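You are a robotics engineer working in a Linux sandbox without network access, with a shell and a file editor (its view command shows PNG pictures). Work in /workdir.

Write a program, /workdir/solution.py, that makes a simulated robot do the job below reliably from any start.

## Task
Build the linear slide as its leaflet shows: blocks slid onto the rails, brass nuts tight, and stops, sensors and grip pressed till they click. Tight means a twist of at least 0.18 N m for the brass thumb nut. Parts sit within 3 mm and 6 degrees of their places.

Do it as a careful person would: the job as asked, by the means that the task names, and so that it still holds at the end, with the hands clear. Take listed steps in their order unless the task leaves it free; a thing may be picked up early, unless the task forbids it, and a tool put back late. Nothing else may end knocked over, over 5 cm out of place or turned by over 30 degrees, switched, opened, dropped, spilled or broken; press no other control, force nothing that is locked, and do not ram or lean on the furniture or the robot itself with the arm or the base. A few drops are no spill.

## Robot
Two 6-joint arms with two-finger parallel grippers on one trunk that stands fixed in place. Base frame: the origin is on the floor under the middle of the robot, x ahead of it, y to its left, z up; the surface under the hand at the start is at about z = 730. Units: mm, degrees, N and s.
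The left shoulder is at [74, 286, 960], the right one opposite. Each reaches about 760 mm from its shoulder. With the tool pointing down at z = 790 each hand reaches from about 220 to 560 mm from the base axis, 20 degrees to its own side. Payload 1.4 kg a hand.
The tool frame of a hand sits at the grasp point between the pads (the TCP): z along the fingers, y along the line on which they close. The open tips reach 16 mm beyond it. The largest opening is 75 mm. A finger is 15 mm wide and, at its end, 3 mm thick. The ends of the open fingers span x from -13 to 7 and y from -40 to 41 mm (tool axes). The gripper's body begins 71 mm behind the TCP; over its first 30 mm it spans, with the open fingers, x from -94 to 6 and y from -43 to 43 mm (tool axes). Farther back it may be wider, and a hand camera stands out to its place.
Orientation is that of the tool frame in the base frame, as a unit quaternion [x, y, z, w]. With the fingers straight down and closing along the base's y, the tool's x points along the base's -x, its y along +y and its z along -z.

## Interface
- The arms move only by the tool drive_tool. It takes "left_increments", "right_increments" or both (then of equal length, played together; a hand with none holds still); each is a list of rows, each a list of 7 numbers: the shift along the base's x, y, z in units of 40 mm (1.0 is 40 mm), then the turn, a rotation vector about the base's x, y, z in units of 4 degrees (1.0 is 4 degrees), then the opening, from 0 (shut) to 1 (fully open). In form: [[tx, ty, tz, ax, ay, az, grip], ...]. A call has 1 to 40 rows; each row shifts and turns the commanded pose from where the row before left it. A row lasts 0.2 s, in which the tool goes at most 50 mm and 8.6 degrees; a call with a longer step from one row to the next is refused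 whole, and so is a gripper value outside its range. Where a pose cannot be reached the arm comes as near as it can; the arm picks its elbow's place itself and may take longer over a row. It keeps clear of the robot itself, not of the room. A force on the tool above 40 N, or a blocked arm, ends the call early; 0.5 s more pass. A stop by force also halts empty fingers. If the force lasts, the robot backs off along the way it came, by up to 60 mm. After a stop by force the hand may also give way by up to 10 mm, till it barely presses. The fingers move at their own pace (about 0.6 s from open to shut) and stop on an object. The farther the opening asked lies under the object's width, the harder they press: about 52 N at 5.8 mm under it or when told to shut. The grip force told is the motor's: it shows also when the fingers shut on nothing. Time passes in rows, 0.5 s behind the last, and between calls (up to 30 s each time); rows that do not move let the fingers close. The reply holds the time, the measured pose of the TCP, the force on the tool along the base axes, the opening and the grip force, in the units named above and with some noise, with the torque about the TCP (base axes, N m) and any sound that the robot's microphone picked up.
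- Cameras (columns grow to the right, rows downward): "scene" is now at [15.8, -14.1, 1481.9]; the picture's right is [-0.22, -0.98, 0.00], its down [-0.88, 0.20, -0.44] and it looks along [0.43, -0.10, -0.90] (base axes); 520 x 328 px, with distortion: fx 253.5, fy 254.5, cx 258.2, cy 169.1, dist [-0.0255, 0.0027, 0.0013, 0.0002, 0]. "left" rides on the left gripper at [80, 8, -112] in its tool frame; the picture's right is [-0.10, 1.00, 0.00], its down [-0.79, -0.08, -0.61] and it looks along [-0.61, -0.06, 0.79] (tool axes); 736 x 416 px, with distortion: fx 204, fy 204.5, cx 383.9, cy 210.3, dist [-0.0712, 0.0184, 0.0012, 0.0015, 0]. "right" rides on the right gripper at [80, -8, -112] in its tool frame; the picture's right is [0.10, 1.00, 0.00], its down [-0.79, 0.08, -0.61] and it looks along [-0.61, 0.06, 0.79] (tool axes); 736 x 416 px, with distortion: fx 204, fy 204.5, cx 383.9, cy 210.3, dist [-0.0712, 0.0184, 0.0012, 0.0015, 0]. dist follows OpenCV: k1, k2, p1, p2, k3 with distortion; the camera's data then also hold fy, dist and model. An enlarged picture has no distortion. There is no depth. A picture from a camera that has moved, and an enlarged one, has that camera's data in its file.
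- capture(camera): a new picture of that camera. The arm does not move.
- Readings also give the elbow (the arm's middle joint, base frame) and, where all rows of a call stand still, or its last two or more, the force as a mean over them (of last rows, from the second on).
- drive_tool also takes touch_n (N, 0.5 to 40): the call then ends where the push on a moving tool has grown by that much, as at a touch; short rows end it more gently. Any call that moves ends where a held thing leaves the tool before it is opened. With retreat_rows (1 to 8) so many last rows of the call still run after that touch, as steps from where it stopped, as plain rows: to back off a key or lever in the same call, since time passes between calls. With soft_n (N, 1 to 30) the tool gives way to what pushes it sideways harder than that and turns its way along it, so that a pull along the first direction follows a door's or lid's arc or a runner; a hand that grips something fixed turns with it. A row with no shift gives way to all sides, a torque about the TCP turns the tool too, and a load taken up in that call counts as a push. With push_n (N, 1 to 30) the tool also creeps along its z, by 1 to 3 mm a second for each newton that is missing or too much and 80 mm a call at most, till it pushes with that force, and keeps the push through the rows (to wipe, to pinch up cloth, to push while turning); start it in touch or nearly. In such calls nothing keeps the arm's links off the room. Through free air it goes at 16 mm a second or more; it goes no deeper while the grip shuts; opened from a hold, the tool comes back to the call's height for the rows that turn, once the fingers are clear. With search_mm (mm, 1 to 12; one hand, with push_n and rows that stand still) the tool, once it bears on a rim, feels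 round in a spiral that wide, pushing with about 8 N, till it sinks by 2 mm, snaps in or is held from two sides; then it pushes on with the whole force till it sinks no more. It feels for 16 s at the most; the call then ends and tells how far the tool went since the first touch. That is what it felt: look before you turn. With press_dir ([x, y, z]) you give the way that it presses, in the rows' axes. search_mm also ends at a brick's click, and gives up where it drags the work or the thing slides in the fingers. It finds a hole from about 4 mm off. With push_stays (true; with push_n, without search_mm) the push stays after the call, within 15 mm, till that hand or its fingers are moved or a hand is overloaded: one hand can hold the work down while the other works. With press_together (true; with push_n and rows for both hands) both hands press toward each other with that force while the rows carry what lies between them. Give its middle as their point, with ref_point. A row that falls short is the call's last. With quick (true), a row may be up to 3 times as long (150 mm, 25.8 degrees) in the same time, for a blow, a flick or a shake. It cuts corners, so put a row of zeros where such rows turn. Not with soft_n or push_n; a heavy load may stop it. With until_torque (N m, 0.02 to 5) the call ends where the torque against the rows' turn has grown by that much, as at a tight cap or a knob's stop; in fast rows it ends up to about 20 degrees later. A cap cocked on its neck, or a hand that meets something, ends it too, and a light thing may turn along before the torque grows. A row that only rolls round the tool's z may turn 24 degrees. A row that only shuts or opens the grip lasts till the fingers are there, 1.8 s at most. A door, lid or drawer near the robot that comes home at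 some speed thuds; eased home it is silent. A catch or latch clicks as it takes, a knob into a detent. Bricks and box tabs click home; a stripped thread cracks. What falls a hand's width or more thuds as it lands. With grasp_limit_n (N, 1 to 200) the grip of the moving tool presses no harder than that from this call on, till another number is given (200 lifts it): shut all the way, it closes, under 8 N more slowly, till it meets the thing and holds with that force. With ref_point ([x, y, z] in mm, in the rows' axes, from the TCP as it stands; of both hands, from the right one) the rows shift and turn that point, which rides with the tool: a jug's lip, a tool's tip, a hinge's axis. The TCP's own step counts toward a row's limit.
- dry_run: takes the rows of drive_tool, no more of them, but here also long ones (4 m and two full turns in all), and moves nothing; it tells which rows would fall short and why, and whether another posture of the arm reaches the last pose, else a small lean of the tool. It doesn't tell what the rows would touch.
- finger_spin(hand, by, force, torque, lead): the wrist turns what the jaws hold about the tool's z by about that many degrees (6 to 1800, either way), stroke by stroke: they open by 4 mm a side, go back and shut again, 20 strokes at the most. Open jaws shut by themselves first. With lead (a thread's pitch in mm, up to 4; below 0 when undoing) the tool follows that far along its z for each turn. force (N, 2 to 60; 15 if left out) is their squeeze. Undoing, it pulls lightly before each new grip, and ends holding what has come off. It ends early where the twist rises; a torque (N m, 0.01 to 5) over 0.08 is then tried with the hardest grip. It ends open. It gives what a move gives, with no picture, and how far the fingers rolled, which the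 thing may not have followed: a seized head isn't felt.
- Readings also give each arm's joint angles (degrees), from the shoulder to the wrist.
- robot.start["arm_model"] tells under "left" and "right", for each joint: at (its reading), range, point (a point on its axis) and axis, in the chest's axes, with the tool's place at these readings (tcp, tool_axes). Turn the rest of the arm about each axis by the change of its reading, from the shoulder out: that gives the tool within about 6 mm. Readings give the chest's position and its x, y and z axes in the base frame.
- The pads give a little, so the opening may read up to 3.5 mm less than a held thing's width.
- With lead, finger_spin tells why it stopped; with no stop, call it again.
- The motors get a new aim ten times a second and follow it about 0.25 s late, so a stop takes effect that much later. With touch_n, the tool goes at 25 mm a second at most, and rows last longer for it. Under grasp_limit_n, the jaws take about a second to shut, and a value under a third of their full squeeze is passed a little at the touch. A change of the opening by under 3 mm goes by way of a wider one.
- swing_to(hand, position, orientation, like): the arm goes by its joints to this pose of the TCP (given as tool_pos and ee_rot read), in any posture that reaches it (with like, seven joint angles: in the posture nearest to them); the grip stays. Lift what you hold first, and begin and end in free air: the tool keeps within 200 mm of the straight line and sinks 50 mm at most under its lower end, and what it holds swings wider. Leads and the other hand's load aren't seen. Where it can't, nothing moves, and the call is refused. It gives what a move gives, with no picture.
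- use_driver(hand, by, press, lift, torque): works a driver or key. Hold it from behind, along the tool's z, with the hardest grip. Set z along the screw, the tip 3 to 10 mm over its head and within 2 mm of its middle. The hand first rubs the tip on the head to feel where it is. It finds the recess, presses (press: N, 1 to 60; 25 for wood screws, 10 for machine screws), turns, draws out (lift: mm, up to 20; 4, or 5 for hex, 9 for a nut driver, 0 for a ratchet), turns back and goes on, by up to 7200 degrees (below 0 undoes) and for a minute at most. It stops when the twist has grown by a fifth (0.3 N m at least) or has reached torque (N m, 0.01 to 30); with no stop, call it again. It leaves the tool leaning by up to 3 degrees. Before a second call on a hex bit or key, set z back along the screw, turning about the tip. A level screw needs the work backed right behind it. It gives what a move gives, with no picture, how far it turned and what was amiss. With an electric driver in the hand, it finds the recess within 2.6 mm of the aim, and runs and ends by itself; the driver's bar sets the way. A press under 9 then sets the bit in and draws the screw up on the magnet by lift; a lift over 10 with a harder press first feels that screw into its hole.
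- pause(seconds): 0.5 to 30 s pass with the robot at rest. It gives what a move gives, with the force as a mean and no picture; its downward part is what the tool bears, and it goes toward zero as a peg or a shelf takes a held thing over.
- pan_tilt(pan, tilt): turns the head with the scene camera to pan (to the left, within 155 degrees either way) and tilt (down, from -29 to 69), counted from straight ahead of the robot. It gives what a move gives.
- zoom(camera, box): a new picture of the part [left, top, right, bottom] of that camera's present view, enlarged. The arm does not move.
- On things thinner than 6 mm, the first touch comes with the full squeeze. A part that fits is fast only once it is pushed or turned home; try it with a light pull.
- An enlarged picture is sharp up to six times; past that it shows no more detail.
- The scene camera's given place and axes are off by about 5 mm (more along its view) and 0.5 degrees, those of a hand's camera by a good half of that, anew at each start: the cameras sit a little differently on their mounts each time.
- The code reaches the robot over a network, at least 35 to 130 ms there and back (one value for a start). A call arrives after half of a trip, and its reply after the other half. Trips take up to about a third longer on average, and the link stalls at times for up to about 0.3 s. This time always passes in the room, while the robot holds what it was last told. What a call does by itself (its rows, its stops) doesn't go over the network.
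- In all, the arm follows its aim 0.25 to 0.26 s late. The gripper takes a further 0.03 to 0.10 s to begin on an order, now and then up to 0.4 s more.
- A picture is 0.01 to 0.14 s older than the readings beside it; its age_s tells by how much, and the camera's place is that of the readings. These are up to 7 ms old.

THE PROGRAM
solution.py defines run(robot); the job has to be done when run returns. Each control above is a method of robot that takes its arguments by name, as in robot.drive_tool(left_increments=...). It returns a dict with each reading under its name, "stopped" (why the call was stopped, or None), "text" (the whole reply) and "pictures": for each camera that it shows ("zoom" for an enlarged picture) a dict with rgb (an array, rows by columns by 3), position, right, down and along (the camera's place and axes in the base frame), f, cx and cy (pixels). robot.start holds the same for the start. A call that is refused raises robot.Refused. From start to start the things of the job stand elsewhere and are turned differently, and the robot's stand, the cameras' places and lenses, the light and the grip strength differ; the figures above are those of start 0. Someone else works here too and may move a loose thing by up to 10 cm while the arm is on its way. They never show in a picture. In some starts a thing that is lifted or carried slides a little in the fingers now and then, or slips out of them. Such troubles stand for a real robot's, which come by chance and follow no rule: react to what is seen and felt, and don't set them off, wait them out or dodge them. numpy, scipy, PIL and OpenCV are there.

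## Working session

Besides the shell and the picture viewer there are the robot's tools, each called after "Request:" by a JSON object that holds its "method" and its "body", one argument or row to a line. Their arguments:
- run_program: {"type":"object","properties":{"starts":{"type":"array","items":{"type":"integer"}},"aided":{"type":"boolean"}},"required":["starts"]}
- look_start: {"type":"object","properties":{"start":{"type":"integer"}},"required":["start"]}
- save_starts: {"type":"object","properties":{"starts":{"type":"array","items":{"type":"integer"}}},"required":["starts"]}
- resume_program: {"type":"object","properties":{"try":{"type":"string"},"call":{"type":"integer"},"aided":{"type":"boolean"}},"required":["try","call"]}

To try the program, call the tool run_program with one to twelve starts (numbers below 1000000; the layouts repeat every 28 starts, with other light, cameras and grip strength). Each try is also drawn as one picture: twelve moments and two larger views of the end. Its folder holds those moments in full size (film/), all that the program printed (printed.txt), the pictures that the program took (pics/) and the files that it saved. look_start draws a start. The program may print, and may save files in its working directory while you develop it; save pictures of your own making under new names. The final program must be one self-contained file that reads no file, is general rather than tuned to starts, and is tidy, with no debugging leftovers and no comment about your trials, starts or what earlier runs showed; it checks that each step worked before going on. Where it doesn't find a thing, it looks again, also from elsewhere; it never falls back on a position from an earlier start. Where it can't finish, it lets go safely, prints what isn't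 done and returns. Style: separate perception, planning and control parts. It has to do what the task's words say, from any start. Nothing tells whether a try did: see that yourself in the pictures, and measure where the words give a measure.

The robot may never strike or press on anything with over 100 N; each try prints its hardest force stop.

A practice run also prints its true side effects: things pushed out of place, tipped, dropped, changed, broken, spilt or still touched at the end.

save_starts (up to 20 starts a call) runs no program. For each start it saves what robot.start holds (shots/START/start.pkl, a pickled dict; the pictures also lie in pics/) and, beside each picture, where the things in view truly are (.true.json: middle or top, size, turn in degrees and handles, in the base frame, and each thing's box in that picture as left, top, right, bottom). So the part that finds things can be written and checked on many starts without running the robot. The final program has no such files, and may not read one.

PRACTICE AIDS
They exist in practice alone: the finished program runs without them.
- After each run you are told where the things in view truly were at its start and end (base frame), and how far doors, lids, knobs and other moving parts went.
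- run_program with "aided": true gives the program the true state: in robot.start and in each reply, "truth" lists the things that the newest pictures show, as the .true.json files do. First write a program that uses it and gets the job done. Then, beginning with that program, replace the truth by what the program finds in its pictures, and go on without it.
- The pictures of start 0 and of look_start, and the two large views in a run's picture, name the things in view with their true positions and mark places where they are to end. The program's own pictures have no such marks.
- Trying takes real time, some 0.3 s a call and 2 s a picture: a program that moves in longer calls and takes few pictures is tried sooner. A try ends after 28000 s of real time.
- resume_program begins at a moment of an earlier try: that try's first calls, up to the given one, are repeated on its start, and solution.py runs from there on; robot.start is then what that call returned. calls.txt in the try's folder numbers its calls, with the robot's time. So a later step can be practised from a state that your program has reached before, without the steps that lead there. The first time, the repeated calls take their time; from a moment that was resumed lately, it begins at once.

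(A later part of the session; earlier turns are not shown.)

```bash
cd /workdir && cat src/p9_job.py
```

```text
# ---------------------------------------------------------------------------------------------------
# The job
# ---------------------------------------------------------------------------------------------------

CLICKING = (STOP, GRIP, BLUE, YELLOW)


class Site:
    """The place of a part in the bed's frame, and how far the part is lowered onto what holds it there."""

    def __init__(self, kind, x, y, z, depth):
        self.kind, self.place, self.depth = kind, np.array([x, y, z]), depth
        self.empty()

    def empty(self):
        self.part, self.filled, self.clicked, self.tight = None, False, False, False

    def pose(self, world):
        """The place as it is now: those on the carriage move with what they sit on."""
        at = world.bed.pose @ pose(self.place)
        under = world.fitted({TABLE: BLOCK, NUT: BLOCK, GRIP: TABLE}.get(self.kind, BED))
        if self.kind is NUT:
            under = [min(under, key=lambda block: apart(block.pose, at))]
        if under:
            at[:2, 3] = np.mean([part.middle[:2] for part in under], 0)
        return at

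    def in_line(self, world, block, reach):
        """Whether a block stands, within a reach of the bed's middle, so that it can be pushed to this site."""
        at = inv(world.bed.pose) @ block.pose
        yaw, outward = wrap(yaw_of(at), math.pi), math.copysign(1, self.place[0])
        x, aside = at[0, 3] * outward, abs(at[1, 3] - outward * 28 * yaw - self.place[1])
        return -10 < x < reach and aside < (4.5 if x < NOSE_X else 2.2) and max(abs(yaw), tilt_of(at)) < 6 * DEG


class Step:
    def __init__(self, name, *sites):
        self.name, self.sites, self.kind, self.done = name, sites, sites[0].kind, False

    def give_up(self, part):
        for site in self.sites:
            if site.part is part:
                site.empty()
                self.done = False


def leaflet():
    """The steps of the leaflet in their order."""
    table, stop = BED_TOP + RIDE + BLOCK_HEIGHT, BED_TOP + RAIL_HEIGHT - PIN_LENGTH
    return [Step("rails", *(Site(RAIL, 0, b * RAIL_Y, BED_TOP, 11) for b in SIGNS)),
            Step("blocks", *(Site(BLOCK, a * BLOCK_X, b * RAIL_Y, BED_TOP + RIDE, 0) for a, b in CORNERS)),
            Step("stops", *(Site(STOP, a * STOP_X, b * RAIL_Y, stop, PIN_LENGTH) for a, b in CORNERS)),
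            Step("table", Site(TABLE, 0, 0, table, 20)),
            Step("nuts", *(Site(NUT, a * BLOCK_X, b * RAIL_Y, table + 13.6, 6.4) for a, b in CORNERS)),
            Step("grip", Site(GRIP, 0, 0, table + 23.5, 12.5)),
            Step("sensors", Site(BLUE, -50, 73, BED_TOP, 8), Site(YELLOW, 50, 73, BED_TOP, 8)),
            Step("scale bar", Site(BAR, 0, -73, BED_TOP, 11))]


class Job:
    def __init__(self, robot):
        self.robot, self.world, self.ears = robot, World(), Ears()
        self.eyes = Eyes(robot, self.world, self.ears)
        self.hands = Hands(robot, self.world, self.eyes, self.ears)
        self.steps = leaflet()
        self.sites = [site for step in self.steps for site in step.sites]

    def take_stock(self):
        """Finds the bed and the parts, and lets each hand take its bearings."""
        world, eyes, hands = self.world, self.eyes, self.hands
        for arm in hands.arms:
            hands.park(arm)
        unsure = [arm for arm in hands.arms if not eyes.find_fingers(arm)]
        for pan, tilt in ((0, 58), (0, 48), (20, 58), (-20, 58)):
            if world.bed is None:
                eyes.survey(pan, tilt)
        required(world.bed, "find the bed")
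        for arm in hands.arms:
            for x, y, z, lean in ((280, 230, 900, -15), (330, 150, 920, 0), (380, 200, 880, 15)):
                hands.travel(arm, pose((x, y * arm.side, z), tool_rotation(0, lean * DEG)))
                if arm in unsure and eyes.find_fingers(arm):
                    unsure.remove(arm)
                if eyes.orient(arm):
                    break
            else:
                raise Trouble(f"the {arm.hand} hand's camera does not find the work")
            eyes.search(arm, eyes.look(arm))
        return True

    def look_around(self):
        for arm in self.hands.arms:
            self.hands.park(arm)
        self.eyes.survey()

    def look_for(self, kind):
        """Looks for missing parts of a kind from the head, and then from both hands along the mat."""
        world, hands = self.world, self.hands
        self.look_around()
        for (x, y, lean), arm in itertools.product(((280, 230, -15), (280, 40, -15), (420, 330, 20), (400, 60, 10)),
                                                   hands.arms):
            if world.missing(kind):
                hands.travel(arm, pose((x, y * arm.side, 890), tool_rotation(0, lean * DEG)), FULL_OPENING)
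                self.eyes.search(arm, self.eyes.look(arm))
        if not world.loose(kind):
            world.misses.clear()

    def look_again(self, part):
        """Forgets a part that is not where it should be, and looks for it."""
        arm = self.hands.working
        self.world.parts.remove(part)
        self.eyes.search(arm, self.eyes.look(arm, np.r_[part.middle[:2], MAT_Z + 10], 260))
        if self.world.missing(part.kind):
            self.look_for(part.kind)

    def bring(self, site):
        """Carries a part to its site, or on a leg of its way there."""
        world, hands, eyes = self.world, self.hands, self.eyes
        if not world.loose(site.kind):
            self.look_for(site.kind)
        parts = required(world.loose(site.kind), f"find a {site.kind.name}")
        parts = [part for part in parts if world.bed.covers(part.middle)] or parts
        goal = site.pose(world)
        if site.kind is BLOCK:
            site.part = next((part for part in parts if site.in_line(world, part, NOSE_X)), None)
            if site.part is not None:
                return
            goal = world.bed.pose @ pose((math.copysign(ENTRY_X, site.place[0]), site.place[1], BED_TOP))
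        leg = hands.planner.next_leg(parts, goal)
        if (leg is None or leg.taking > RAKE_COST) and self.free_up(parts):
            return
        if leg is None:
            self.look_for(site.kind)
            raise Trouble(f"found no way to bring the {site.kind.name} to its place")
        if world.doubts(leg.part) > 1 and self.free_up([leg.part]):
            return
        arm, part, turn = leg.arm, leg.part, inv(goal) @ leg.end
        note("LEG", brief(part), arm.hand, leg.role, "cost %.1f" % leg.cost, "hold", leg.hold.centre, leg.hold.axis, "head %.0f %.0f lean %.0f %.0f" % (*[heading_of(T @ leg.grasp) / DEG for T in (leg.start, leg.end)], *[-math.asin((T @ leg.grasp)[2, 0]) / DEG for T in (leg.start, leg.end)]), leg.end[:3, 3])  # dev
        hands.pick(leg)
        if leg.role == "holder":
            hole = inv(world.holder.pose) @ leg.end
            hands.insert(arm, lambda: world.holder.pose @ hole, PIN_LENGTH, eyes.see_holder)
            hands.let_go(arm)
            part.pose = world.holder.pose @ hole
        elif leg.role == "ground" or site.kind is BLOCK:
            hands.set_down(arm, leg.end, fine=leg.role == "site")
        else:
            bearings = eyes.see_runners if site.kind in (TABLE, NUT) else eyes.see_slide
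            hands.insert(arm, lambda: site.pose(world) @ turn, site.depth, bearings)
            if site.kind in CLICKING:
                hands.click(arm)
            hands.let_go(arm)
            part.pose, site.clicked = site.pose(world), site.kind in CLICKING and self.ears.clicked
        if leg.role == "site":
            site.part = part

    def free_up(self, parts):
        """Rakes one of the parts, all of which are hard to take where they lie; tells whether it could."""
        world, hands = self.world, self.hands
        for part in sorted(parts, key=lambda part: -part.middle[0]):
            shift = hands.planner.rake(part)
            note("RAKE", brief(part), shift)  # dev
            if shift is not None:
                before, world.stale = part.pose, bool(hands.planner.in_the_way(part, shift))
                hands.push(part, shift, *RAKE, lambda arm: self.eyes.spot(arm, part) or world.doubts(part) > 1)
                return required(apart(part.pose, before) > 6, f"rake the {part.kind.name} free")
        return False

    def slide_on(self, site):
        """Pushes a block along its rail, from the rail's end, to its place."""
        world, eyes, block = self.world, self.eyes, site.part

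        def see(arm):
            view = eyes.look(arm, block.middle, 150)
            eyes.see_runners(arm, view)
            ride = np.interp(abs(world.along(block)), (NOSE_X - 35, NOSE_X + 3), (RIDE, 0))
            block.pose = raised(block.pose, MAT_Z + BED_TOP + ride - block.pose[2, 3])
            seen = eyes.measure(arm, view, block, slack((6, 2, 0.2), (0.5, 1, 4), world.bed.pose))
            block.pose = block.pose if seen is None else seen
            note(" block", (inv(world.bed.pose) @ block.pose)[:3, 3], wrap(yaw_of(inv(world.bed.pose) @ block.pose), math.pi) / DEG)  # dev
            return seen is not None and site.in_line(world, block, ENTRY_X + 15)

        for _ in range(5):
            x = world.along(block)
            entering = abs(x) > ENTRY_X - 28
            goal = math.copysign(ENTRY_X - 44, x) if entering else site.place[0]
            if abs(goal - x) > 0.6:
                depth = 11 if entering else 5.5
                self.hands.push(block, world.bed.pose[:3, 0] * (goal - x), 0, [depth], see, fine=not entering)
            if abs(site.place[0] - world.along(block)) < 15:
                block.pose = world.bed.pose @ pose((world.along(block), *site.place[1:]))
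                return
            if abs(world.along(block)) > NOSE_X:
                break
        raise Lost(block, "does not run onto its rail")

    def check_seat(self, site):
        """Looks whether a part is down in its place, and presses it home if it is not or has not clicked."""
        part = site.part
        for presses_left in (2, 1, 0):
            height = self.eyes.height_of(self.hands.working, part)
            if height is None and site.clicked:
                return
            if height is None:
                raise Lost(part, "is not in its place")
            if height < (2.5 if site.clicked else 1.5 if site.kind not in CLICKING else -9 if presses_left else 0.6):
                return
            if presses_left:
                site.clicked = self.hands.press_home(part, height)
        raise Lost(part, "does not go home")

    def fasten(self, site):
        """Does what a part needs once it has been brought to its site, and checks that it sits there."""
        part = site.part
        if part.kind is BLOCK:
            self.slide_on(site)
        elif part.kind is NUT:
            part.fitted = True
            self.hands.run_down(part)
        else:
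            self.check_seat(site)
        site.filled = part.fitted = True

    def fit(self, site):
        if site.part is None:
            dump("state", self)  # dev
            note("SITE", site.kind.name, site.place)  # dev
            self.bring(site)
        if site.part is not None:
            self.fasten(site)

    def line_up(self):
        """Pushes on those blocks that stand short of their places, or were pushed back by their neighbours."""
        sites = [site for site in self.sites if site.kind is BLOCK]
        self.hands.inspect_blocks()
        for attempt in range(8):
            site = max(sites, key=lambda site: abs(self.world.along(site.part)))
            if abs(self.world.along(site.part)) < BLOCK_X + 0.8 + attempt / 15:
                break
            self.slide_on(site)

    def tighten(self, sites):
        """Tightens the nuts with the carriage square. If it is clamped askew, they are slackened for another go."""
        hands = self.hands
        for goes_left in (2, 1, 0):
            if not any(site.tight for site in sites):
                hands.square_carriage()
            for site in sites:
                if not site.tight:
                    hands.tighten(site.part)
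                    site.tight = True
            if not goes_left or abs(skew_of(self.eyes.nuts_off(hands.working))) < 1.8 * DEG:
                break
            for site in sites:
                site.tight = False
                hands.slacken(site.part)
        hands.centre_carriage(1.6)

    def secure(self):
        """Presses the parts that have clicked home again, if one of them was heard to pop loose."""
        sites = [site for site in self.sites if site.clicked]
        for site in reversed(sites):
            if self.ears.clicks < len(sites):
                self.hands.press_home(site.part, 0)
                if self.eyes.height_of(self.hands.working, site.part) is None:
                    raise Lost(site.part, "has come off")
        self.ears.clicks = len(sites)

    def advance(self, step):
        """Does the next thing that a step of the leaflet needs; tells whether the step is done."""
        sites = sorted(step.sites, key=lambda site: -apply(self.world.bed.pose, site.place) @ (1, 0.01, 0))
        empty = [site for site in sites if not site.filled]
        if empty:
            if step.kind is TABLE and empty[0].part is None:
                self.line_up()
            self.fit(empty[0])
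            return False
        dump("state", self)  # dev
        if step.kind is BLOCK:
            self.line_up()
        elif step.kind is NUT:
            self.tighten(sites)
        elif step.kind in (GRIP, BAR):
            self.hands.centre_carriage(2.5)
        self.secure()
        step.done = True
        return True

    def persist(self, action, patience):
        """Repeats an action until it tells that it is done, and picks up again after so many troubles."""
        lost, troubles, upset = [], 0, False
        self.hands.planner.mishaps.clear()
        for _ in range(4 * patience):
            try:
                if upset:
                    self.hands.stand_clear()
                    upset = False
                while lost:
                    self.look_again(lost.pop())
                if self.world.stale:
                    self.look_around()
                if action():
                    return
            except Trouble as trouble:
                note("TROUBLE", trouble)  # dev
                troubles, upset = troubles + 1, True
                self.world.stale |= isinstance(trouble, Stopped)
                if troubles > patience:
                    raise
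                if troubles > 1 or not isinstance(trouble, Lost):
                    self.hands.planner.avoid(self.hands.working)
                if isinstance(trouble, Lost) and trouble.part not in lost:
                    lost.append(trouble.part)
                    for step in self.steps:
                        step.give_up(trouble.part)
        raise Trouble("made no headway")

    def build(self):
        if self.world.bed is None:  # dev
            pass  # dev
        else: self.take_stock = lambda: self.__dict__.pop("take_stock")  # dev
        self.persist(self.take_stock, 3)
        # The second round makes up for parts that have come off again.
        for step in self.steps * 2:
            if not step.done:
                self.persist(functools.partial(self.advance, step), 9 + 2 * len(step.sites))

    def withdraw(self):
        self.hands.stand_clear()
        for arm in self.hands.arms:
            self.hands.park(arm)

    def run(self):
        for action in (self.build, self.withdraw):
            try:
                action()
            except (Trouble, self.robot.Refused) as trouble:
                print("Stopped:", trouble)
        undone = [step.name for step in self.steps if not step.done]
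        print("Not done: " + ", ".join(undone) if undone else "The slide is built.")


def run(robot):
    Job(robot).run()
```

```bash
cd /workdir && cat src/p0_head.py src/p2_kinds.py
```

```text
"""Builds the linear slide of the leaflet with two soft arms.

Parts of this file: geometry and kinematics, part models, perception, planning, control, and the job.
Lengths are in mm. Poses are 4x4 matrices. Angles are in radians unless a name says otherwise.
"""
import contextlib
import functools
import itertools
import math

import cv2
import numpy as np
from scipy.linalg import eigh
from scipy.spatial.transform import Rotation

cv2.setNumThreads(1)

DEG = math.pi / 180
HANDS = ("left", "right")
MAT_Z = 730.0
UP = np.array([0.0, 0.0, 1.0])


# ---------------------------------------------------------------------------------------------------
# Geometry and kinematics
# ---------------------------------------------------------------------------------------------------

def norm(v):
    return float(np.linalg.norm(v))


def unit(v):
    v = np.asarray(v, float)
    return v / (np.linalg.norm(v, axis=-1, keepdims=True) + 1e-12)


def wrap(angle, period=2 * math.pi):
    return (angle + period / 2) % period - period / 2


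def rot(vector):
    return cv2.Rodrigues(np.asarray(vector, float).reshape(3, 1))[0]


def rotvec(R):
    return cv2.Rodrigues(np.ascontiguousarray(R[:3, :3]))[0].ravel()


def rot_x(a):
    c, s = math.cos(a), math.sin(a)
    return np.array([[1, 0, 0], [0, c, -s], [0, s, c]])


def rot_y(a):
    c, s = math.cos(a), math.sin(a)
    return np.array([[c, 0, s], [0, 1, 0], [-s, 0, c]])


def rot_z(a):
    c, s = math.cos(a), math.sin(a)
    return np.array([[c, -s, 0], [s, c, 0], [0, 0, 1]])


def pose(p=(0, 0, 0), R=None):
    T = np.eye(4)
    T[:3, 3] = p
    if R is not None:
        T[:3, :3] = R
    return T


def flat_pose(x, y, z=0.0, yaw=0.0):
    return pose((x, y, z), rot_z(yaw))


def inv(T):
    return np.linalg.inv(T)


def apply(T, points):
    return np.asarray(points, float) @ T[:3, :3].T + T[:3, 3]


def apply_all(poses, points):
    return np.asarray(points, float) @ poses[:, :3, :3].transpose(0, 2, 1) + poses[:, None, :3, 3]


def shifted(T, by):
    return pose(by) @ T


def raised(T, by):
    return shifted(T, UP * by)


def turned(T, vector, about):
    """T turned by a rotation vector about a point."""
    R = rot(vector)
    return pose(about + R @ (T[:3, 3] - about), R @ T[:3, :3])


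def nudged(T, twist):
    """T shifted by twist[:3] and turned about its own origin by twist[3:], both along the outer axes."""
    return pose(T[:3, 3] + twist[:3], rot(twist[3:]) @ T[:3, :3])


def twist_between(A, B):
    """The twist that nudges A into B."""
    return np.r_[B[:3, 3] - A[:3, 3], rotvec(B[:3, :3] @ A[:3, :3].T)]


def between(A, B, share):
    return nudged(A, share * twist_between(A, B))


def apart(A, B):
    return norm(A[:3, 3] - B[:3, 3])


def yaw_of(T):
    return math.atan2(T[1, 0], T[0, 0])


def tilt_of(T):
    return math.acos(np.clip(T[2, 2], -1, 1))


def quat_matrix(q):
    return Rotation.from_quat(q).as_matrix()


def quaternion(T):
    return Rotation.from_matrix(T[:3, :3]).as_quat()


TOOL_DOWN = np.diag([-1.0, 1.0, -1.0])


def tool_rotation(heading, lean=0.0, roll=0.0):
    """Fingers down, facing the heading, with their tips swung ahead by lean and sideways by roll."""
    return rot_z(heading) @ rot_x(roll) @ rot_y(-lean) @ TOOL_DOWN


def heading_of(T):
    return math.atan2(-T[0, 1], T[1, 1])


class Kinematics:
    """One arm. Its joints: swing, shoulder, elbow, wrist pitch, wrist yaw and roll."""

    SHOULDER, UPPER, FORE, WRIST = 20.0, 264.0, (245.0, 60.0), 74.0
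    TCP = np.array([-44.0, 0.0, -166.3])

    def __init__(self, hand):
        side = 1 if hand == "left" else -1
        self.base = np.array([60.0, 300.0 * side, 960.0])
        self.sign = np.array([-side, 1, 1, 1, side, side])
        ends = np.array([self.from_readings([-148, -88, 0, 2, -88, 2, -118]),
                         self.from_readings([173, 118, 0, 175, 88, 178, 118])])
        self.low, self.high = ends.min(0), ends.max(0)

    def from_readings(self, degrees):
        return (np.delete(np.asarray(degrees, float), 2) - [0, 0, 90, 90, 90, 0]) * self.sign * DEG

    def chain(self, q):
        """The tool's pose, and a point and the direction of each joint's axis."""
        R0 = rot_z(q[0])
        shoulder = self.base + R0[:, 0] * self.SHOULDER
        elbow = shoulder + R0 @ rot_y(q[1])[:, 2] * self.UPPER
        wrist = elbow + R0 @ rot_y(q[1] + q[2]) @ [self.FORE[0], 0, self.FORE[1]]
        R3 = R0 @ rot_y(q[1] + q[2] + q[3])
        centre = wrist - R3[:, 2] * self.WRIST
        R5 = R3 @ rot_x(q[4]) @ rot_z(q[5])
        points = np.array([self.base, shoulder, elbow, wrist, centre, centre])
        axes = np.array([UP, R0[:, 1], R0[:, 1], R0[:, 1], R3[:, 0], R5[:, 2]])
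        return pose(centre + R5 @ self.TCP, R5 @ TOOL_DOWN), points, axes

    def forward(self, q):
        return self.chain(q)[0]

    def jacobian(self, q, at=(0, 0, 0)):
        """The twist that each joint gives to a point of the tool."""
        T, points, axes = self.chain(q)
        return np.vstack([np.cross(axes, apply(T, at) - points).T, axes.T])

    def inverse(self, T):
        """Elbow-up joints for one or many poses, and the mm of stretch that the arm has left there."""
        R = T[..., :3, :3] @ TOOL_DOWN
        centre = T[..., :3, 3] - R @ self.TCP - self.base
        swing = np.arctan2(centre[..., 1], centre[..., 0])
        c, s = np.cos(swing)[..., None], np.sin(swing)[..., None]
        ahead, aside = c * R[..., 0, :] + s * R[..., 1, :], c * R[..., 1, :] - s * R[..., 0, :]
        yaw = np.arcsin(np.clip(-aside[..., 2], -1, 1))
        pitch, roll = np.arctan2(ahead[..., 2], R[..., 2, 2]), np.arctan2(aside[..., 0], aside[..., 1])
        r = np.hypot(centre[..., 0], centre[..., 1]) - self.SHOULDER + self.WRIST * np.sin(pitch)
        z = centre[..., 2] + self.WRIST * np.cos(pitch)
        span, fore = np.hypot(r, z), math.hypot(*self.FORE)
        bend = np.arccos(np.clip((span ** 2 - self.UPPER ** 2 - fore ** 2) / (2 * self.UPPER * fore), -1, 0.985))
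        shoulder = np.arctan2(r, z) - np.arctan2(fore * np.sin(bend), self.UPPER + fore * np.cos(bend))
        elbow = bend - math.atan2(*self.FORE)
        return np.stack([swing, shoulder, elbow, pitch - shoulder - elbow, yaw, roll], -1), self.UPPER + fore - span

    def room(self, q):
        """The least angle that a joint has left to an end of its range."""
        return np.minimum(q - self.low, self.high - q).min(-1)


SIGNS = (-1, 1)
CORNERS = list(itertools.product(SIGNS, SIGNS))
BED_TOP, RAIL_Y, RAIL_HEIGHT, BLOCK_X, BLOCK_HEIGHT, TABLE_TOP, STOP_X = 14.0, 36.0, 14.0, 28.2, 22.0, 8.0, 86.0
HOLDER_TOP, HOLDER_HOLES = 25.4, (-78.0, -26.0, 26.0, 78.0)
PIN_LENGTH, RIDE, PITCH = 22.0, 2.0, 1.0
# Where along the bed a block is set down, and where the nose of its rail has entered it.
ENTRY_X, NOSE_X = 134.0, 128.0
# Twists in N m. Both lie well above the 0.18 that is asked for, as the wrist's friction is only roughly known.
TWIST_AIM, TWIST_LEAST = 0.38, 0.28


def bed_shape(pin=11.0, pin_r=2.4, scale_pin=11.0, tab=8.2, tab_l=15.0, tab_w=7.0, plate=12.0):
    top = BED_TOP
    shape = Shape().prism(rectangle(330, 170, top - plate), rectangle(330, 170, top), foot=(0.2, 0.2), top=(1, 0.5))
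    shape.tinted(0)
    for a, b in CORNERS:
        shape.ring(2.95, top, a * STOP_X, b * RAIL_Y)
        shape.lathe([(pin_r, top), (pin_r, top + pin - 2), (1.5, top + pin)], a * 50, b * RAIL_Y, UNSEEN, 0.7, 1)
    for a in SIGNS:
        shape.lathe([(pin_r, top), (pin_r, top + scale_pin - 2), (1.5, top + scale_pin)], a * 62, -73, UNSEEN, 0.7, 1)
        shoulder = rectangle(tab_l, tab_w, top + tab - 2, a * 50, 73)
        shape.prism(rectangle(tab_l, tab_w, top, a * 50, 73), shoulder, sides=(0.3, 0))
        shape.prism(shoulder, rectangle(tab_l - 2, tab_w - 2, top + tab, a * 50, 73), foot=UNSEEN)
    return shape


def rail_shape(width=16.0, flat=97.8, tip=103.0, nose_w=12.3, nose_z=11.0, hole=2.9):
    shape = Shape().prism(rectangle(2 * flat, width, 12), rectangle(2 * flat, width, RAIL_HEIGHT), UNSEEN, UNSEEN)
    shape.tinted(0).bulk(rectangle(2 * flat, width, 0), rectangle(2 * flat, width, 12))
    for a in SIGNS:
        shape.ring(hole, RAIL_HEIGHT, a * 50).ring(hole, RAIL_HEIGHT, a * STOP_X)
        shape.bulk(section(a * flat, width, 0, RAIL_HEIGHT), section(a * tip, nose_w, 0, nose_z))
        slope = unit((a * (RAIL_HEIGHT - nose_z), 0, tip - flat))
        shape.line((a * tip, -nose_w / 2, nose_z), (a * tip, nose_w / 2, nose_z), slope, slope)
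        for b in SIGNS:
            shape.line((a * flat, b * width / 2, RAIL_HEIGHT), (a * tip, b * nose_w / 2, nose_z), slope, slope)
    return shape


def block_shape(length=56.0, width=34.0, steel=20.1, stud=2.8, tip=2.0, top=42.0, bevel=1.0, slot_w=17.2, slot_z=12.6,
                lip=4.0, neck=13.0):
    shape = Shape().tinted(0).prism(rectangle(length, width, 0), rectangle(length, width, BLOCK_HEIGHT), UNSEEN)
    shape.patch(rectangle(2 * steel, width, BLOCK_HEIGHT), -1)
    for a in SIGNS:
        end, out = a * length / 2, (a, 0, 0)
        shape.patch(np.vstack([section(x, width, 0, BLOCK_HEIGHT) for x in (end, a * steel)]), 1)
        shape.line((a * steel, -width / 2, BLOCK_HEIGHT), (a * steel, width / 2, BLOCK_HEIGHT))
        shape.line((end, -slot_w / 2, slot_z), (end, slot_w / 2, slot_z), out, out)
        for b in SIGNS:
            outline = [(slot_w, slot_z), (slot_w, lip), (neck, lip), (neck, 0), (width, 0)]
            for (w0, z0), (w1, z1) in zip(outline, outline[1:]):
                shape.line((end, b * w0 / 2, z0), (end, b * w1 / 2, z1), out, out, 0, 0.3 if z0 else 0.8)
            side = (0, b, 0)
            shape.line((a * steel, b * width / 2, 0), (a * steel, b * width / 2, BLOCK_HEIGHT), side, side, 0, 0.5)
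            shape.line((a * steel, b * width / 2, 0), (end, b * width / 2, 0), side, side, 0, 0.5)
    return shape.lathe([(stud, BLOCK_HEIGHT), (stud, top - bevel), (tip, top)], foot=UNSEEN, outline=0.6)


def table_shape(length=110.0, width=108.0, hole=3.85, post=7.0, tip=5.7, top=36.0, bevel=2.0):
    shape = Shape().prism(rectangle(length, width, 6), rectangle(length, width, TABLE_TOP), UNSEEN, UNSEEN)
    shape.tinted(0).bulk(rectangle(length, width, 0), rectangle(length, width, 6))
    for a, b in CORNERS:
        shape.ring(hole, TABLE_TOP, a * BLOCK_X, b * RAIL_Y, crease=2.0)
    return shape.lathe([(post, TABLE_TOP), (post, top - bevel), (tip, top)], foot=UNSEEN, outline=0.6)


def bar_shape(length=144.0, width=16.0, height=14.0, hole=2.9):
    shape = Shape().prism(rectangle(length, width, 0), rectangle(length, width, height), (0.5, 0.5), top=(1, 0.4))
    return shape.ring(hole, height, 62).ring(hole, height, -62)


def nut_shape(radius=12.7, rim=12.2, low=5.0, top=15.0, bevel=0.8, hole=3.15, hub=7.0):
    shape = Shape().tinted(0).lathe([(hub, 0), (hub, low)], foot=(0.7, 0.7), outline=0.5, crease=0)
    shape.lathe([(radius, low), (radius, top - bevel), (rim, top)], foot=(0.5, 0.5))
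    shape.ring(hole, top).ring(hole, 0, below=(0, -1), above=(0, -1))
    return shape.patch(circle(rim, top), 1).patch(circle(rim, low), 1)


def stop_shape(pin=2.5, tip=1.7, point=1.5, head=11.9, neck=22.0, bevel=2.5, rim=10.5, top=38.0):
    shape = Shape().tinted(-1).lathe([(tip, 0), (pin, point), (pin, neck)], foot=(0.5, 0.5), outline=0.7, crease=0.2)
    return shape.tinted(1).lathe([(head, neck), (head, top - bevel), (rim, top)], foot=(1, 0.6), crease=0.3)


def grip_shape(radius=12.9, shoulder=20.0, rim=9.0, top=26.0):
    shape = Shape().lathe([(radius, 0), (radius, shoulder), (rim, top)], foot=(0.3, 0.3), crease=0.2)
    return shape.ring(7.5, 0, below=(0, -1), above=(0, -1), crease=0.5)


def sensor_shape(length=28.0, width=16.0, top=25.4, lamp=2.5, lamp_z=26.0):
    return Shape().prism(rectangle(length, width, 0), rectangle(length, width, top), (0.6, 0.6)).ring(lamp, lamp_z)


def holder_shape():
    shape = Shape().prism(rectangle(190, 40, 0), rectangle(190, 40, HOLDER_TOP))
    for x in HOLDER_HOLES:
        shape.ring(3.35, HOLDER_TOP, x, crease=2.0)
    return shape


def box(length, width, low, high, x=0.0, y=0.0):
    """A volume: its middle, its half sizes, and the radius by which it is widened sideways."""
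    return np.array([x, y, (low + high) / 2, length / 2, width / 2, (high - low) / 2, 0])


def drum(radius, low, high, x=0.0, y=0.0):
    return np.array([x, y, (low + high) / 2, 0, 0, (high - low) / 2, radius])


class Hold:
    """A way to pinch a part: where, across which of its axes (None: any) and how wide, and how awkward it is.

    A rough hold leaves the part's turn to chance, so it only serves to move the part to another place on the mat.
    """

    def __init__(self, centre, axis, width, cost=0.0, rough=False):
        self.centre, self.axis, self.width, self.cost, self.rough = np.array(centre, float), axis, width, cost, rough


class Kind:
    """A sort of thing. It looks the same after a turn by 1/folds of a circle about its z; round things have 0 folds."""

    def __init__(self, name, count, colours, folds, shape, volumes, holds=(), tumbles=(), weight=0.0):
        self.name, self.count, self.colours, self.folds = name, count, colours.split(), folds
        self.shape, self.volumes, self.holds, self.weight = shape, volumes, holds, weight
        self.middle = volumes[0][:3]
        self.size = 2 * np.linalg.norm(shape.corners - self.middle, axis=1).max()
        self.balls = np.pad(np.vstack([shape.edges[::12, :3], shape.corners[::2]]), ((0, 0), (0, 1)))
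        self.rests = [self.resting(R) for R in (np.eye(3), *tumbles)]

    def resting(self, R):
        """The pose with this rotation that lies on z = 0 with its middle over the origin."""
        middle = R @ self.middle
        return pose((-middle[0], -middle[1], -(self.shape.corners @ R[2]).min()), R)

    def yaws(self, rest, step):
        """The turns about the upright, so many degrees apart, by which a resting pose looks different."""
        period = 360 if abs(rest[2, 2]) < 0.99 else 360 // self.folds if self.folds else 1
        return np.arange(0, period, step) * DEG


ON_SIDE, ON_END, ON_HEAD = rot_x(90 * DEG), rot_y(90 * DEG), rot_y(180 * DEG)

BED = Kind("bed", 1, "dark", 1, bed_shape(),
           [box(330, 170, 0, BED_TOP)] + [drum(2.5, 0, 25, a * 50, b * RAIL_Y) for a, b in CORNERS]
           + [drum(2.5, 0, 25, a * 62, -73) for a in SIGNS] + [box(15, 7, 0, 22.5, a * 50, 73) for a in SIGNS])
HOLDER = Kind("holder", 1, "wood", 2, holder_shape(), [box(190, 40, 0, HOLDER_TOP)])
RAIL = Kind("rail", 2, "light steel", 2, rail_shape(), [box(206, 16, 0, RAIL_HEIGHT)],
            [Hold((x, 0, 11), "y", 16, (x / 30) ** 2) for x in (0, -20, 20, -40, 40, -65, 65)], weight=3.0)
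BLOCK = Kind("block", 4, "green", 2, block_shape(), [box(56, 34, 0, BLOCK_HEIGHT), drum(3, 22, 42)],
             [Hold((0, 0, 14), "y", 34), Hold((0, 0, 14), "x", 56, 1), Hold((0, 0, 33), None, 5.6, 4)],
             [ON_SIDE, ON_END, rot_x(127 * DEG), rot_y(142.4 * DEG)], weight=1.2)
STOP = Kind("stop", 4, "red", 0, stop_shape(), [drum(12, PIN_LENGTH, 38), drum(2.5, 0, PIN_LENGTH)],
            [Hold((0, 0, 32.5), "y", 24), Hold((0, 0, 27.5), "y", 24, 0.5)], [ON_END, ON_HEAD, rot_y(66 * DEG)])
TABLE = Kind("table", 1, "light steel", 2, table_shape(), [box(110, 108, 0, TABLE_TOP), drum(7, 8, 36)],
             [Hold((0, 0, 24), None, 14)], weight=2.5)
NUT = Kind("nut", 4, "yellow", 0, nut_shape(), [drum(13, 0, 15)],
           [Hold((0, 0, 11.5), "y", 25.5), Hold((0, 0, 7.5), "y", 25.5, 1)], [ON_END, ON_HEAD, rot_y(41.3 * DEG)])
GRIP = Kind("grip", 1, "grey dim dark", 0, grip_shape(), [drum(13, 0, 26)],
            [Hold((0, 0, 13), "y", 26)], [ON_END, ON_HEAD])
BLUE, YELLOW = (Kind(colour + " sensor", 1, colour, 2, sensor_shape(), [box(28, 16, 0, 25.4)],
                     [Hold((0, 0, 16), "x", 28), Hold((0, 0, 16), "y", 16, 0.3), Hold((0, 0, 20.5), "x", 28, 0.8),
                      Hold((0, 4.5, 20.5), "x", 28, 2), Hold((0, 0, 14), None, 32, 2, rough=True)],
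                     [ON_SIDE, ON_END, ON_HEAD]) for colour in ("blue", "yellow"))
BAR = Kind("scale bar", 1, "light steel", 1, bar_shape(), [box(144, 16, 0, 14)],
           [Hold((x, 0, 11), "y", 16, (x / 40) ** 2) for x in (0, -22, 22, -45, 45)])
PART_KINDS = (TABLE, RAIL, BAR, BLOCK, STOP, YELLOW, NUT, BLUE, GRIP)

FULL_OPENING = 75.0
PINCH, TIP = np.array([-1.0, 0.0, 11.0]), np.array([0.0, 0.0, 16.0])
# A finger in sections along the tool's z: z, x of its far edge, its thickness at its near and at its far edge.
FINGER = np.array([[16.0, -5.7, 2.7, 2.7], [7.5, -14.3, 4.2, 3.2], [-11.3, -27.4, 7.6, 5.5], [-26.5, -35.5, 13.9, 8.0],
                   [-45.0, -66.0, 20.0, 12.0], [-56.0, -100.0, 23.5, 20.0], [-67.0, -100.0, 23.5, 23.5]])
FINGER_NEAR = 5.2


@functools.lru_cache(None)
def gripper_shape(opening):
    shape = Shape().bulk(rectangle(106, 130, -62, -44), rectangle(106, 130, -92, -44))
    shape.bulk(rectangle(70, 70, -92, -44), rectangle(70, 70, -220, -44))
    for a in SIGNS:
        y = opening / 2
        cuts = [np.array([[FINGER_NEAR, y, z], [FINGER_NEAR, y + thick, z], [far, y + thin, z], [far, y, z]])
                * (1, a, 1) for z, far, thick, thin in FINGER]
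        for low, high in zip(cuts, cuts[1:]):
            shape.bulk(low, high)
        for low, high in zip(cuts[:3], cuts[1:]):
            shape.line(low[1], high[1], (1, 0, 0), (1, 0, 0)).line(low[3], high[3], (0, -a, 0), (0, -a, 0))
        shape.line(cuts[0][0], cuts[0][1], (1, 0, 0), (1, 0, 0), 3, 3)
        shape.line(cuts[0][0], cuts[0][3], (0, -a, 0), (0, -a, 0))
    return shape


@functools.lru_cache(None)
def gripper_balls(opening):
    """Balls (x, y, z, radius) that cover the gripper's surface; all but the fingers' ends carry a margin."""
    balls = [(80, 0, -112, 22), (30, 0, -112, 12), (-44, 0, -125, 38), (-44, 0, -170, 45)]
    balls += [(x, y, -80, 14) for x in (-88, -44, 0) for y in (-38, 0, 38)]
    for z in (16, 12, 7.5, 2, -4, -11, -18, -26, -35, -45, -51, -56, -66):
        far, thick, thin = (np.interp(-z, -FINGER[:, 0], FINGER[:, i]) for i in (1, 2, 3))
        spots = [*np.linspace((FINGER_NEAR, thick), (far, thin), 3 if z > 0 else 4), (far, 0), (FINGER_NEAR, 0)]
        balls += [(x, a * (opening / 2 + y), z, max(-z / 10 - 2, 0)) for x, y in spots for a in SIGNS]
    return np.array(balls)


COARSE_BALLS = np.array([(-10, 0, -5, 38), (-25, 0, -55, 55), (-75, 0, -65, 55), (60, 0, -112, 60), (-44, 0, -150, 85)])
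SIGHT_BALLS = np.linspace((80, 0, -112, 0), (*PINCH, 18), 12)


@functools.lru_cache(None)
def guard_balls(opening):
    """Balls about the gripper that the robot's own controller keeps off its trunk."""
    balls = [(86, 0, -123, 32), (-44, 0, -110, 58), (-44, 0, -170, 43)]
    for a in SIGNS:
        finger = [(x, a * (opening / 2 + y), z, 17) for x, y, z in ((4, 23.5, -59), (-91, 23.5, -59), (4, 1.5, 10.5))]
        balls += [ball for ends in itertools.combinations(finger, 2) for ball in np.linspace(*ends, 5)]
    return np.array(balls)
```

```bash
cd /workdir && cat src/p7_plan.py
```

```text
# ---------------------------------------------------------------------------------------------------
# Planning
# ---------------------------------------------------------------------------------------------------

LEANS = np.arange(-180, 180, 5) * DEG
HEADINGS = np.arange(-180, 180, 15) * DEG
ROLLS = (0, -0.3, 0.3, -0.6, 0.6, -0.8, 0.8, -1, 1)
REGRASP_COST, RAKE_COST = 5.0, 9.5
# The opening of fingers that rake a part, and the depths below its top at which their tips may be.
RAKE = (9, (4, 7, 10))


def lack(value, liked, least):
    """0 for a value that is at least as large as liked, rising to 1 at the least one allowed, and endless below."""
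    return np.where(value < least, np.inf, np.clip((liked - value) / (liked - least), 0, 1) ** 2)


@functools.lru_cache(None)
def grasps_of(kind):
    """A kind's holds from all their sides, and for each the tool's poses in the part's frame at all leans."""
    sides = [(hold, heading * DEG) for hold in kind.holds
             for heading in (range(0, 180, 15) if hold.axis is None else
                             range(90 * (hold.axis == "x"), 360 if kind.folds else 180, 180))]
    tools = [[pose(hold.centre, tool_rotation(heading, lean)) @ pose(-PINCH) for lean in LEANS]
             for hold, heading in sides]
    return [hold for hold, _ in sides], np.array(tools)


def alike(kind, at):
    """The poses in which a part looks as it does in the given one."""
    if kind.folds:
        spins = np.arange(kind.folds) * 2 * math.pi / kind.folds
    elif abs(at[2, 2]) > 0.97:
        spins = HEADINGS
    else:
        spins = math.atan2(at[2, 1], at[2, 0]) + np.array([0, math.pi])
    return np.array([at @ pose(R=rot_z(spin)) for spin in spins])


def stroke_costs(costs, axis):
    """From the costs at all headings, those of clockwise strokes from there over 1, 2, 3 ... steps."""
    worst = np.maximum.accumulate([np.roll(costs, steps, axis) for steps in range(15)])
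    return np.array([worst[steps] + 24 / steps - 2 for steps in range(1, 15)])


class Station:
    """A pose at which a part is taken or left, with the cost of each grasp there by arm, side and lean."""

    def __init__(self, planner, kind, at, role, *gone):
        self.role, self.poses = role, alike(kind, at)
        holds, self.grasps = grasps_of(kind)
        things = [*planner.world.things(*gone), Thing(kind, at)]
        things[-1].fitted = True
        costs = np.full((len(planner.arms), len(holds), len(self.poses), len(LEANS)), np.inf)
        for side, hold in enumerate(holds):
            tools = self.poses[:, None] @ self.grasps[side]
            usable = (tools[..., 2, 2] < -0.42) & (np.abs(tools[..., 2, 1]) < 0.26) & (role != "site" or not hold.rough)
            opening = hold.width + (4 if role == "site" else 8)
            for a, arm in enumerate(planner.arms):
                costs[a, side][usable] = planner.cost(arm, tools[usable], opening, things) + hold.cost / 2
        if role == "site" and kind is NUT:
            costs = stroke_costs(costs, 2).min(0)
        self.choice, self.taking = costs.argmin(2), costs.min(2)
        self.tips = np.arange(-4, 5) if role == "ground" and kind.size < 65 else np.zeros(1, int)
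        tipped = np.array([np.roll(self.taking, -tip, -1) + 0.15 * tip ** 2 for tip in self.tips])
        self.tip, self.leaving = self.tips[tipped.argmin(0)], tipped.min(0)

    def left_at(self, index):
        """The pose in which a grasp leaves the part; on the ground it may be tipped a little."""
        a, side, lean = index
        level = (lean + self.tip[index]) % len(LEANS)
        return self.poses[self.choice[a, side, level]] @ self.grasps[side, level] @ inv(self.grasps[side, lean])


class Leg:
    """One carry of a part: to its site, to a hole of the holder, or to the ground."""

    def __init__(self, planner, part, start, end, onward):
        costs = start.taking + end.leaving + onward
        index = np.unravel_index(costs.argmin(), costs.shape)
        self.part, self.arm, self.cost, self.role = part, planner.arms[index[0]], costs[index], end.role
        self.hold, self.grasp = grasps_of(part.kind)[0][index[1]], start.grasps[index[1:]]
        self.start, self.end, self.taking = start.poses[start.choice[index]], end.left_at(index), start.taking[index]


class Planner:
    def __init__(self, world, arms):
        self.world, self.arms = world, arms
        self.mishaps = []

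    def avoid(self, arm):
        """Makes plans shy of the pose in which an arm has just had trouble."""
        self.mishaps.append((arm, arm.pose))

    def effort(self, arm, tools):
        """How awkward poses are for an arm."""
        offsets, cost = arm.calibration.state[Calibration.OFFSET], 0
        for rise in (40, 0):
            q, spare = arm.kinematics.inverse(arm.calibration.unplaced(raised(tools, rise)))
            room = arm.kinematics.room(q - offsets) / DEG
            cost = np.maximum(cost, 4 * lack(spare, 35, 3) + 4 * lack(room, 20, 4))
        for at in (at for who, at in self.mishaps if who is arm):
            off = np.sum((tools - at)[:, :2, 3] ** 2, 1) / 50 ** 2 + np.sum((tools - at)[:, :3, :3] ** 2, (1, 2)) / 0.25
            cost = cost + 3 * np.exp(-off)
        lever = tools[:, :2, :3] @ (PINCH - (-44, 0, -166))
        return cost + np.sum(lever ** 2, -1) / 90 ** 2 + (q[:, 4] / 1.3) ** 2 + (q[:, 5] / 3) ** 2

    def cost(self, arm, tools, opening, things):
        """How awkward and how cramped poses of a gripper are; endless where they cannot be had."""
        cost, balls = self.effort(arm, tools), gripper_balls(round(opening))
        cost += 2 * lack((apply_all(tools, balls[:, :3])[..., 2] - balls[:, 3]).min(1) - MAT_Z, 4, 1)
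        for thing in things:
            near = np.flatnonzero(np.isfinite(cost))
            near = near[thing.gaps(tools[near], COARSE_BALLS) < opening / 2]
            if len(near):
                firm = thing.fitted or thing.kind in (BED, HOLDER)
                cost[near] += 3 * lack(thing.gaps(tools[near], balls), *((4, 0.3) if firm else (12, 1.5)))
        near = np.flatnonzero(np.isfinite(cost) & (TRUNK.gaps(tools, COARSE_BALLS) < opening / 2 + 40))
        if len(near):
            gaps = [arm.trunk_gaps(raised(tools[near], rise), opening) for rise in (0, 8)]
            cost[near] += 7 * lack(np.minimum(*gaps), 28, 6) + 3 * lack(TRUNK.gaps(tools[near], SIGHT_BALLS), 20, 3)
        return cost

    def opening(self, arm, tool, width, part):
        """The opening that leaves most room both to a part of this width and to what is around it."""
        def room(gap):
            balls = gripper_balls(round(width + 2 * gap))
            return gap / 50 + min(gap, max(arm.trunk_gaps(tool[None], width + 2 * gap)[0] - 16, 4 - gap / 25),
                                  *(thing.gaps(tool[None], balls)[0] for thing in things))

        low = apply(tool, TIP)[2] - 1
        things = [thing for thing in self.world.things(part) if thing.top > low and thing.kind is not BED]
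        return min(width + 2 * max((2, 3, 4, 6, 9), key=room), FULL_OPENING)

    def free_spots(self, kind):
        """Places on the mat with room around them, spread out, and those that both arms reach well first."""
        world, spots = self.world, []
        grid = np.array([(x, y, MAT_Z + 8) for x in range(260, 600, 20) for y in range(-400, 401, 20)], float)
        room = np.min([thing.distance(grid) for thing in world.things()] + [[world.on_mat(p) + 15 for p in grid]], 0)
        room -= 70 if kind is TABLE else min(kind.size / 2, 25)
        far = np.hypot(grid[:, 0] - 300, grid[:, 1] * 0.7) / 8 - np.minimum(room, 50)
        for i in np.argsort(far):
            if room[i] > 15 and all(norm(grid[i] - spot) > 110 for spot in spots):
                spots.append(grid[i])
        return spots[:5]

    def stopovers(self, kind):
        """Stations at which a part can be left in order to take it anew."""
        world, stations = self.world, []
        rests = kind.rests[:3]
        if kind is STOP:
            rests = rests[1:]
            for x in HOLDER_HOLES if world.holder is not None else ():
                at = world.holder.pose @ pose((x, 0, HOLDER_TOP - PIN_LENGTH))
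                if all(part.distance(apply(at, kind.middle)) > 20 for part in world.loose()):
                    stations.append(Station(self, kind, at, "holder"))
        if kind is not STOP and all(tilt_of(part.pose) < 0.5 for part in world.loose(kind)):
            rests = rests[:1]
        for spot, rest in itertools.product(self.free_spots(kind), rests):
            for yaw in kind.yaws(rest, 30):
                at = flat_pose(spot[0], spot[1], MAT_Z, yaw) @ rest
                if all(thing.gaps(at[None], kind.balls)[0] > 10 for thing in world.things()):
                    stations.append(Station(self, kind, at, "ground"))
        return stations

    def next_leg(self, parts, site):
        """The first carry of the cheapest way to bring one of the parts to a pose, or None."""
        kind = parts[0].kind
        starts = [(part, Station(self, kind, part.pose, "start", part)) for part in parts]
        ends = {Station(self, kind, site, "site", parts[0] if len(parts) == 1 else None): 0.0}

        def cheapest():
            return min((Leg(self, part, start, end, onward) for part, start in starts for end, onward in ends.items()),
                       key=lambda leg: leg.cost)

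        if cheapest().cost > REGRASP_COST + 2:
            stopovers = self.stopovers(kind)
            for _ in range(3):
                onward = np.min([end.leaving + cost for end, cost in ends.items()], 0)
                ends.update({station: (station.taking + onward).min() + REGRASP_COST for station in stopovers})
        leg = cheapest()
        return leg if np.isfinite(leg.cost) else None

    def resting_place(self, arm):
        """A pose on the free mat in which an arm can leave what it holds, or else the one that it was taken from."""
        part, others = arm.held, self.world.things(arm.held)
        poses = np.array([flat_pose(spot[0], spot[1], 0, heading) @ pose(R=part.pose[:3, :3])
                          for spot in self.free_spots(part.kind) for heading in HEADINGS] + [arm.taken_from])
        poses[:, 2, 3] += MAT_Z - apply_all(poses, part.shape.corners)[..., 2].min(1)
        cost = self.cost(arm, poses @ inv(arm.in_hand), arm.width + 8, others)
        cost += lack(np.min([thing.gaps(poses, part.kind.balls) for thing in others], 0), 20, 2)
        return poses[cost.argmin() if np.isfinite(cost.min()) else -1]

    def best_pose(self, tools, opening, things, extra=0.0, limit=np.inf):
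        """The cheapest arm and pose, or None. An extra cost may be given for each arm and pose."""
        costs = np.array([self.cost(arm, tools, opening, things) for arm in self.arms]) + extra
        a, i = np.unravel_index(costs.argmin(), costs.shape)
        return (self.arms[a], tools[i]) if costs[a, i] < limit else None

    def pusher(self, part, shift, opening, depths):
        """An arm and a pose with the fingertips behind a part, so deep below its top, from which to push it."""
        way, body = unit(shift), Thing(part.kind, part.pose)
        body.fitted = True
        along, others = math.atan2(way[1], way[0]), self.world.things(part)
        yielding = set(self.in_the_way(part, shift)) & set(self.world.loose())
        staying = [thing for thing in others if thing not in yielding]
        spots = [(back, depth) for back in (6, 9, 13, 18, 24) for depth in depths]
        ways = [(0, (0,), 6), (0, ROLLS, np.inf)]
        if part.kind in (RAIL, BAR):
            ways += [(math.copysign(share * part.kind.size, part.pose[0, 0]), ROLLS, np.inf) for share in (0.25, 0.42)]
        for aside, rolls, limit in ways:
            rear = part.middle + UP * part.kind.volumes[0][5] + part.pose[:3, 0] * aside
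            while body.distance(rear - 2 * UP) < 0:
                rear = rear - way / 2
            tips = np.array([pose(rear - way * back - UP * depth) for back, depth in spots])
            turns = np.array(list(itertools.product(HEADINGS, LEANS[29:49:2], rolls)))
            grasps = np.array([pose(R=tool_rotation(along + heading, lean, roll)) for heading, lean, roll in turns])
            tools = (tips[:, None] @ grasps @ pose(-TIP)).reshape(-1, 4, 4)
            askew = (np.abs(np.sin(turns[:, 0])) + np.abs(turns[:, 2])) * opening / 8 + 4 * np.abs(turns[:, 2])
            extra = (np.dot(spots, (1, -3))[:, None] / 8 + askew + np.abs(np.sin(2 * turns[:, 0])) / 2).ravel()
            ends = np.array([self.cost(arm, shifted(tools, shift), opening, staying) for arm in self.arms])
            steep = 3 * lack(-tools[:, 2, 2], 0.72, 0.6)
            best = self.best_pose(tools, opening, [*others, body], ends + extra + steep, limit)
            if best:
                return best
        return None

    def in_the_way(self, part, shift):
        """The things that a part meets when it is pushed by a shift."""
        poses = np.array([shifted(raised(part.pose, 2), shift * share) for share in np.linspace(0, 1, 12)])
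        gaps = {thing: thing.gaps(poses, part.kind.balls) for thing in self.world.things(part)}
        return [thing for thing, gap in gaps.items() if gap.min() < np.clip(gap[0], -4, 4) - 2]

    def rake(self, part):
        """A shift by which a part that is hard to take, or to make out, can be pushed to a better place, or None."""
        world, kind, options = self.world, part.kind, []
        headings, lengths = (HEADINGS[::6], (35, 55, 100, 150)) if kind.size > 100 else (HEADINGS[::2], (30, 55))
        for heading, length in itertools.product(headings, lengths):
            shift = rot_z(yaw_of(part.pose) + heading)[:, 0] * length
            met = self.in_the_way(part, shift)
            roomy = world.on_mat(part.middle + shift) > 0 and shift[0] > min(230 - part.middle[0], -3)
            if roomy and all(thing in world.loose() for thing in met):
                taking = Station(self, kind, shifted(part.pose, shift + 2 * UP), "start", part, *met).taking.min()
                options.append((taking + length / 60, sum(8 if thing.kind is STOP else 4 for thing in met), shift))
        limit = np.inf if world.doubts(part) > 1 else Station(self, kind, part.pose, "start", part).taking.min() - 2
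        return next((shift for cost, harm, shift in sorted(options, key=lambda option: option[0] + option[1])
                     if cost + harm < limit and self.pusher(part, shift, *RAKE)), None)

    def way_out(self, part):
        """The shift along the ground after which a part can be lifted without taking a neighbour with it."""
        def room(shift):
            way = [shift / 2, *(shift + UP * height for height in range(0, 44, 4))]
            poses = np.array([shifted(part.pose, by) for by in way])
            gaps = [thing.gaps(poses, part.kind.balls).min() for thing in self.world.things(part)]
            return min(4, *gaps) - norm(shift) / 8

        return max([np.zeros(3), *circle(14, 0, count=8)], key=room)

    def toucher(self, point, without, opening=0, headings=HEADINGS, leans=LEANS[30:48]):
        """An arm and a pose that bring the fingertips to a point."""
        tools = np.array([pose(point, tool_rotation(heading, lean)) @ pose(-TIP)
                          for heading in headings for lean in leans])
        return self.best_pose(tools, opening, self.world.things(without))

    def wrench(self, table):
        """An arm and a pose in which each of the open fingers stands between the two nuts of one rail."""
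        headings = yaw_of(self.world.bed.pose) + np.array([0, math.pi])
        return self.toucher(apply(table.pose, (0, 0, TABLE_TOP + 6)), None, FULL_OPENING, headings, LEANS[38:44])

    def stroke(self, nut, arm=None):
        """An arm, a pose and an angle for turning a nut clockwise; from where it stands if an arm is given."""
        hold, options = NUT.holds[0], []
        centre, things = apply(nut.pose, hold.centre), self.world.things(nut)
        tools = [pose(centre, tool_rotation(0, lean)) @ pose(-PINCH) for lean in LEANS[37:48]]
        for turner, tool in itertools.product(self.arms, tools) if arm is None else [(arm, arm.pose)]:
            around = np.array([turned(tool, UP * spin, centre) for spin in HEADINGS + math.pi])
            costs = self.cost(turner, around, hold.width + 8, things)
            costs = stroke_costs(costs, 0) if arm is None else stroke_costs(np.r_[0, costs[1:]], 0)[:, :1]
            steps, first = np.unravel_index(costs.argmin(), costs.shape)
            options.append((costs.min(), turner, around[first], (steps + 1) * 15 * DEG))
        cost, *best = min(options, key=lambda option: option[0])
        return best if np.isfinite(cost) else None

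    def route(self, arm, goal, opening):
        """A joint path that goes up, over everything and down to a goal."""
        world, calibration = self.world, arm.calibration
        opening = max(opening, arm.width)
        balls = gripper_balls(round(opening))
        tottery = world.loose(STOP) if arm.held is not None else []
        if arm.held is not None:
            load = arm.held.kind.balls
            balls = np.vstack([balls, np.c_[apply(arm.in_hand, load[:, :3]), load[:, 3]]])

        def lifted(T, height):
            lowest = (apply(T, balls[:, :3])[:, 2] - balls[:, 3]).min()
            return arm.skirting(raised(T, max(MAT_Z + height - lowest, 0)))

        best = (np.inf, None)
        for height, bow in itertools.product((30, 45, 60, 80, 100, 130, 180), (0, 70, -60, 140)):
            cost = height / 40 + abs(bow) / 40
            if cost >= best[0]:
                continue
            first, last = (calibration.joints(lifted(T, height)) for T in (arm.pose, goal))
            shares = np.linspace(0, 1, int(np.abs((last - first) / (1, 1, 1, 2, 2, 3)).max() / (2 * DEG)) + 3)
            tools = [calibration.pose(first + share * (last - first)) for share in shares]
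            inward = [unit((arm.kinematics.base - T[:3, 3]) * (1, 1, 0)) * bow for T in tools]
            tools = np.array([lifted(shifted(T, by * math.sin(share * math.pi)), height)
                              for T, by, share in zip(tools, inward, shares)])
            gaps = [thing.gaps(tools, balls).min() - 22 * (thing in tottery)
                    for thing in (TRUNK, *world.things(arm.held))]
            gaps.append(arm.trunk_gaps(tools, opening).min() + 4)
            gaps.append(3 * arm.kinematics.room(calibration.rough_joints(tools)).min() / DEG + 9)
            cost += np.sum(np.clip(18 - np.array(gaps), 0, None) ** 2) / 30
            if cost < best[0]:
                best = (cost, tools)
        tools = best[1]
        note("route", "%.1f" % best[0], "z %.0f" % tools[:, 2, 3].max(), level=int(best[0] < 6))  # dev
        return arm.line(tools[0]) + [calibration.joints(T) for T in tools[1:]] + arm.line(goal, tools[-1])
```

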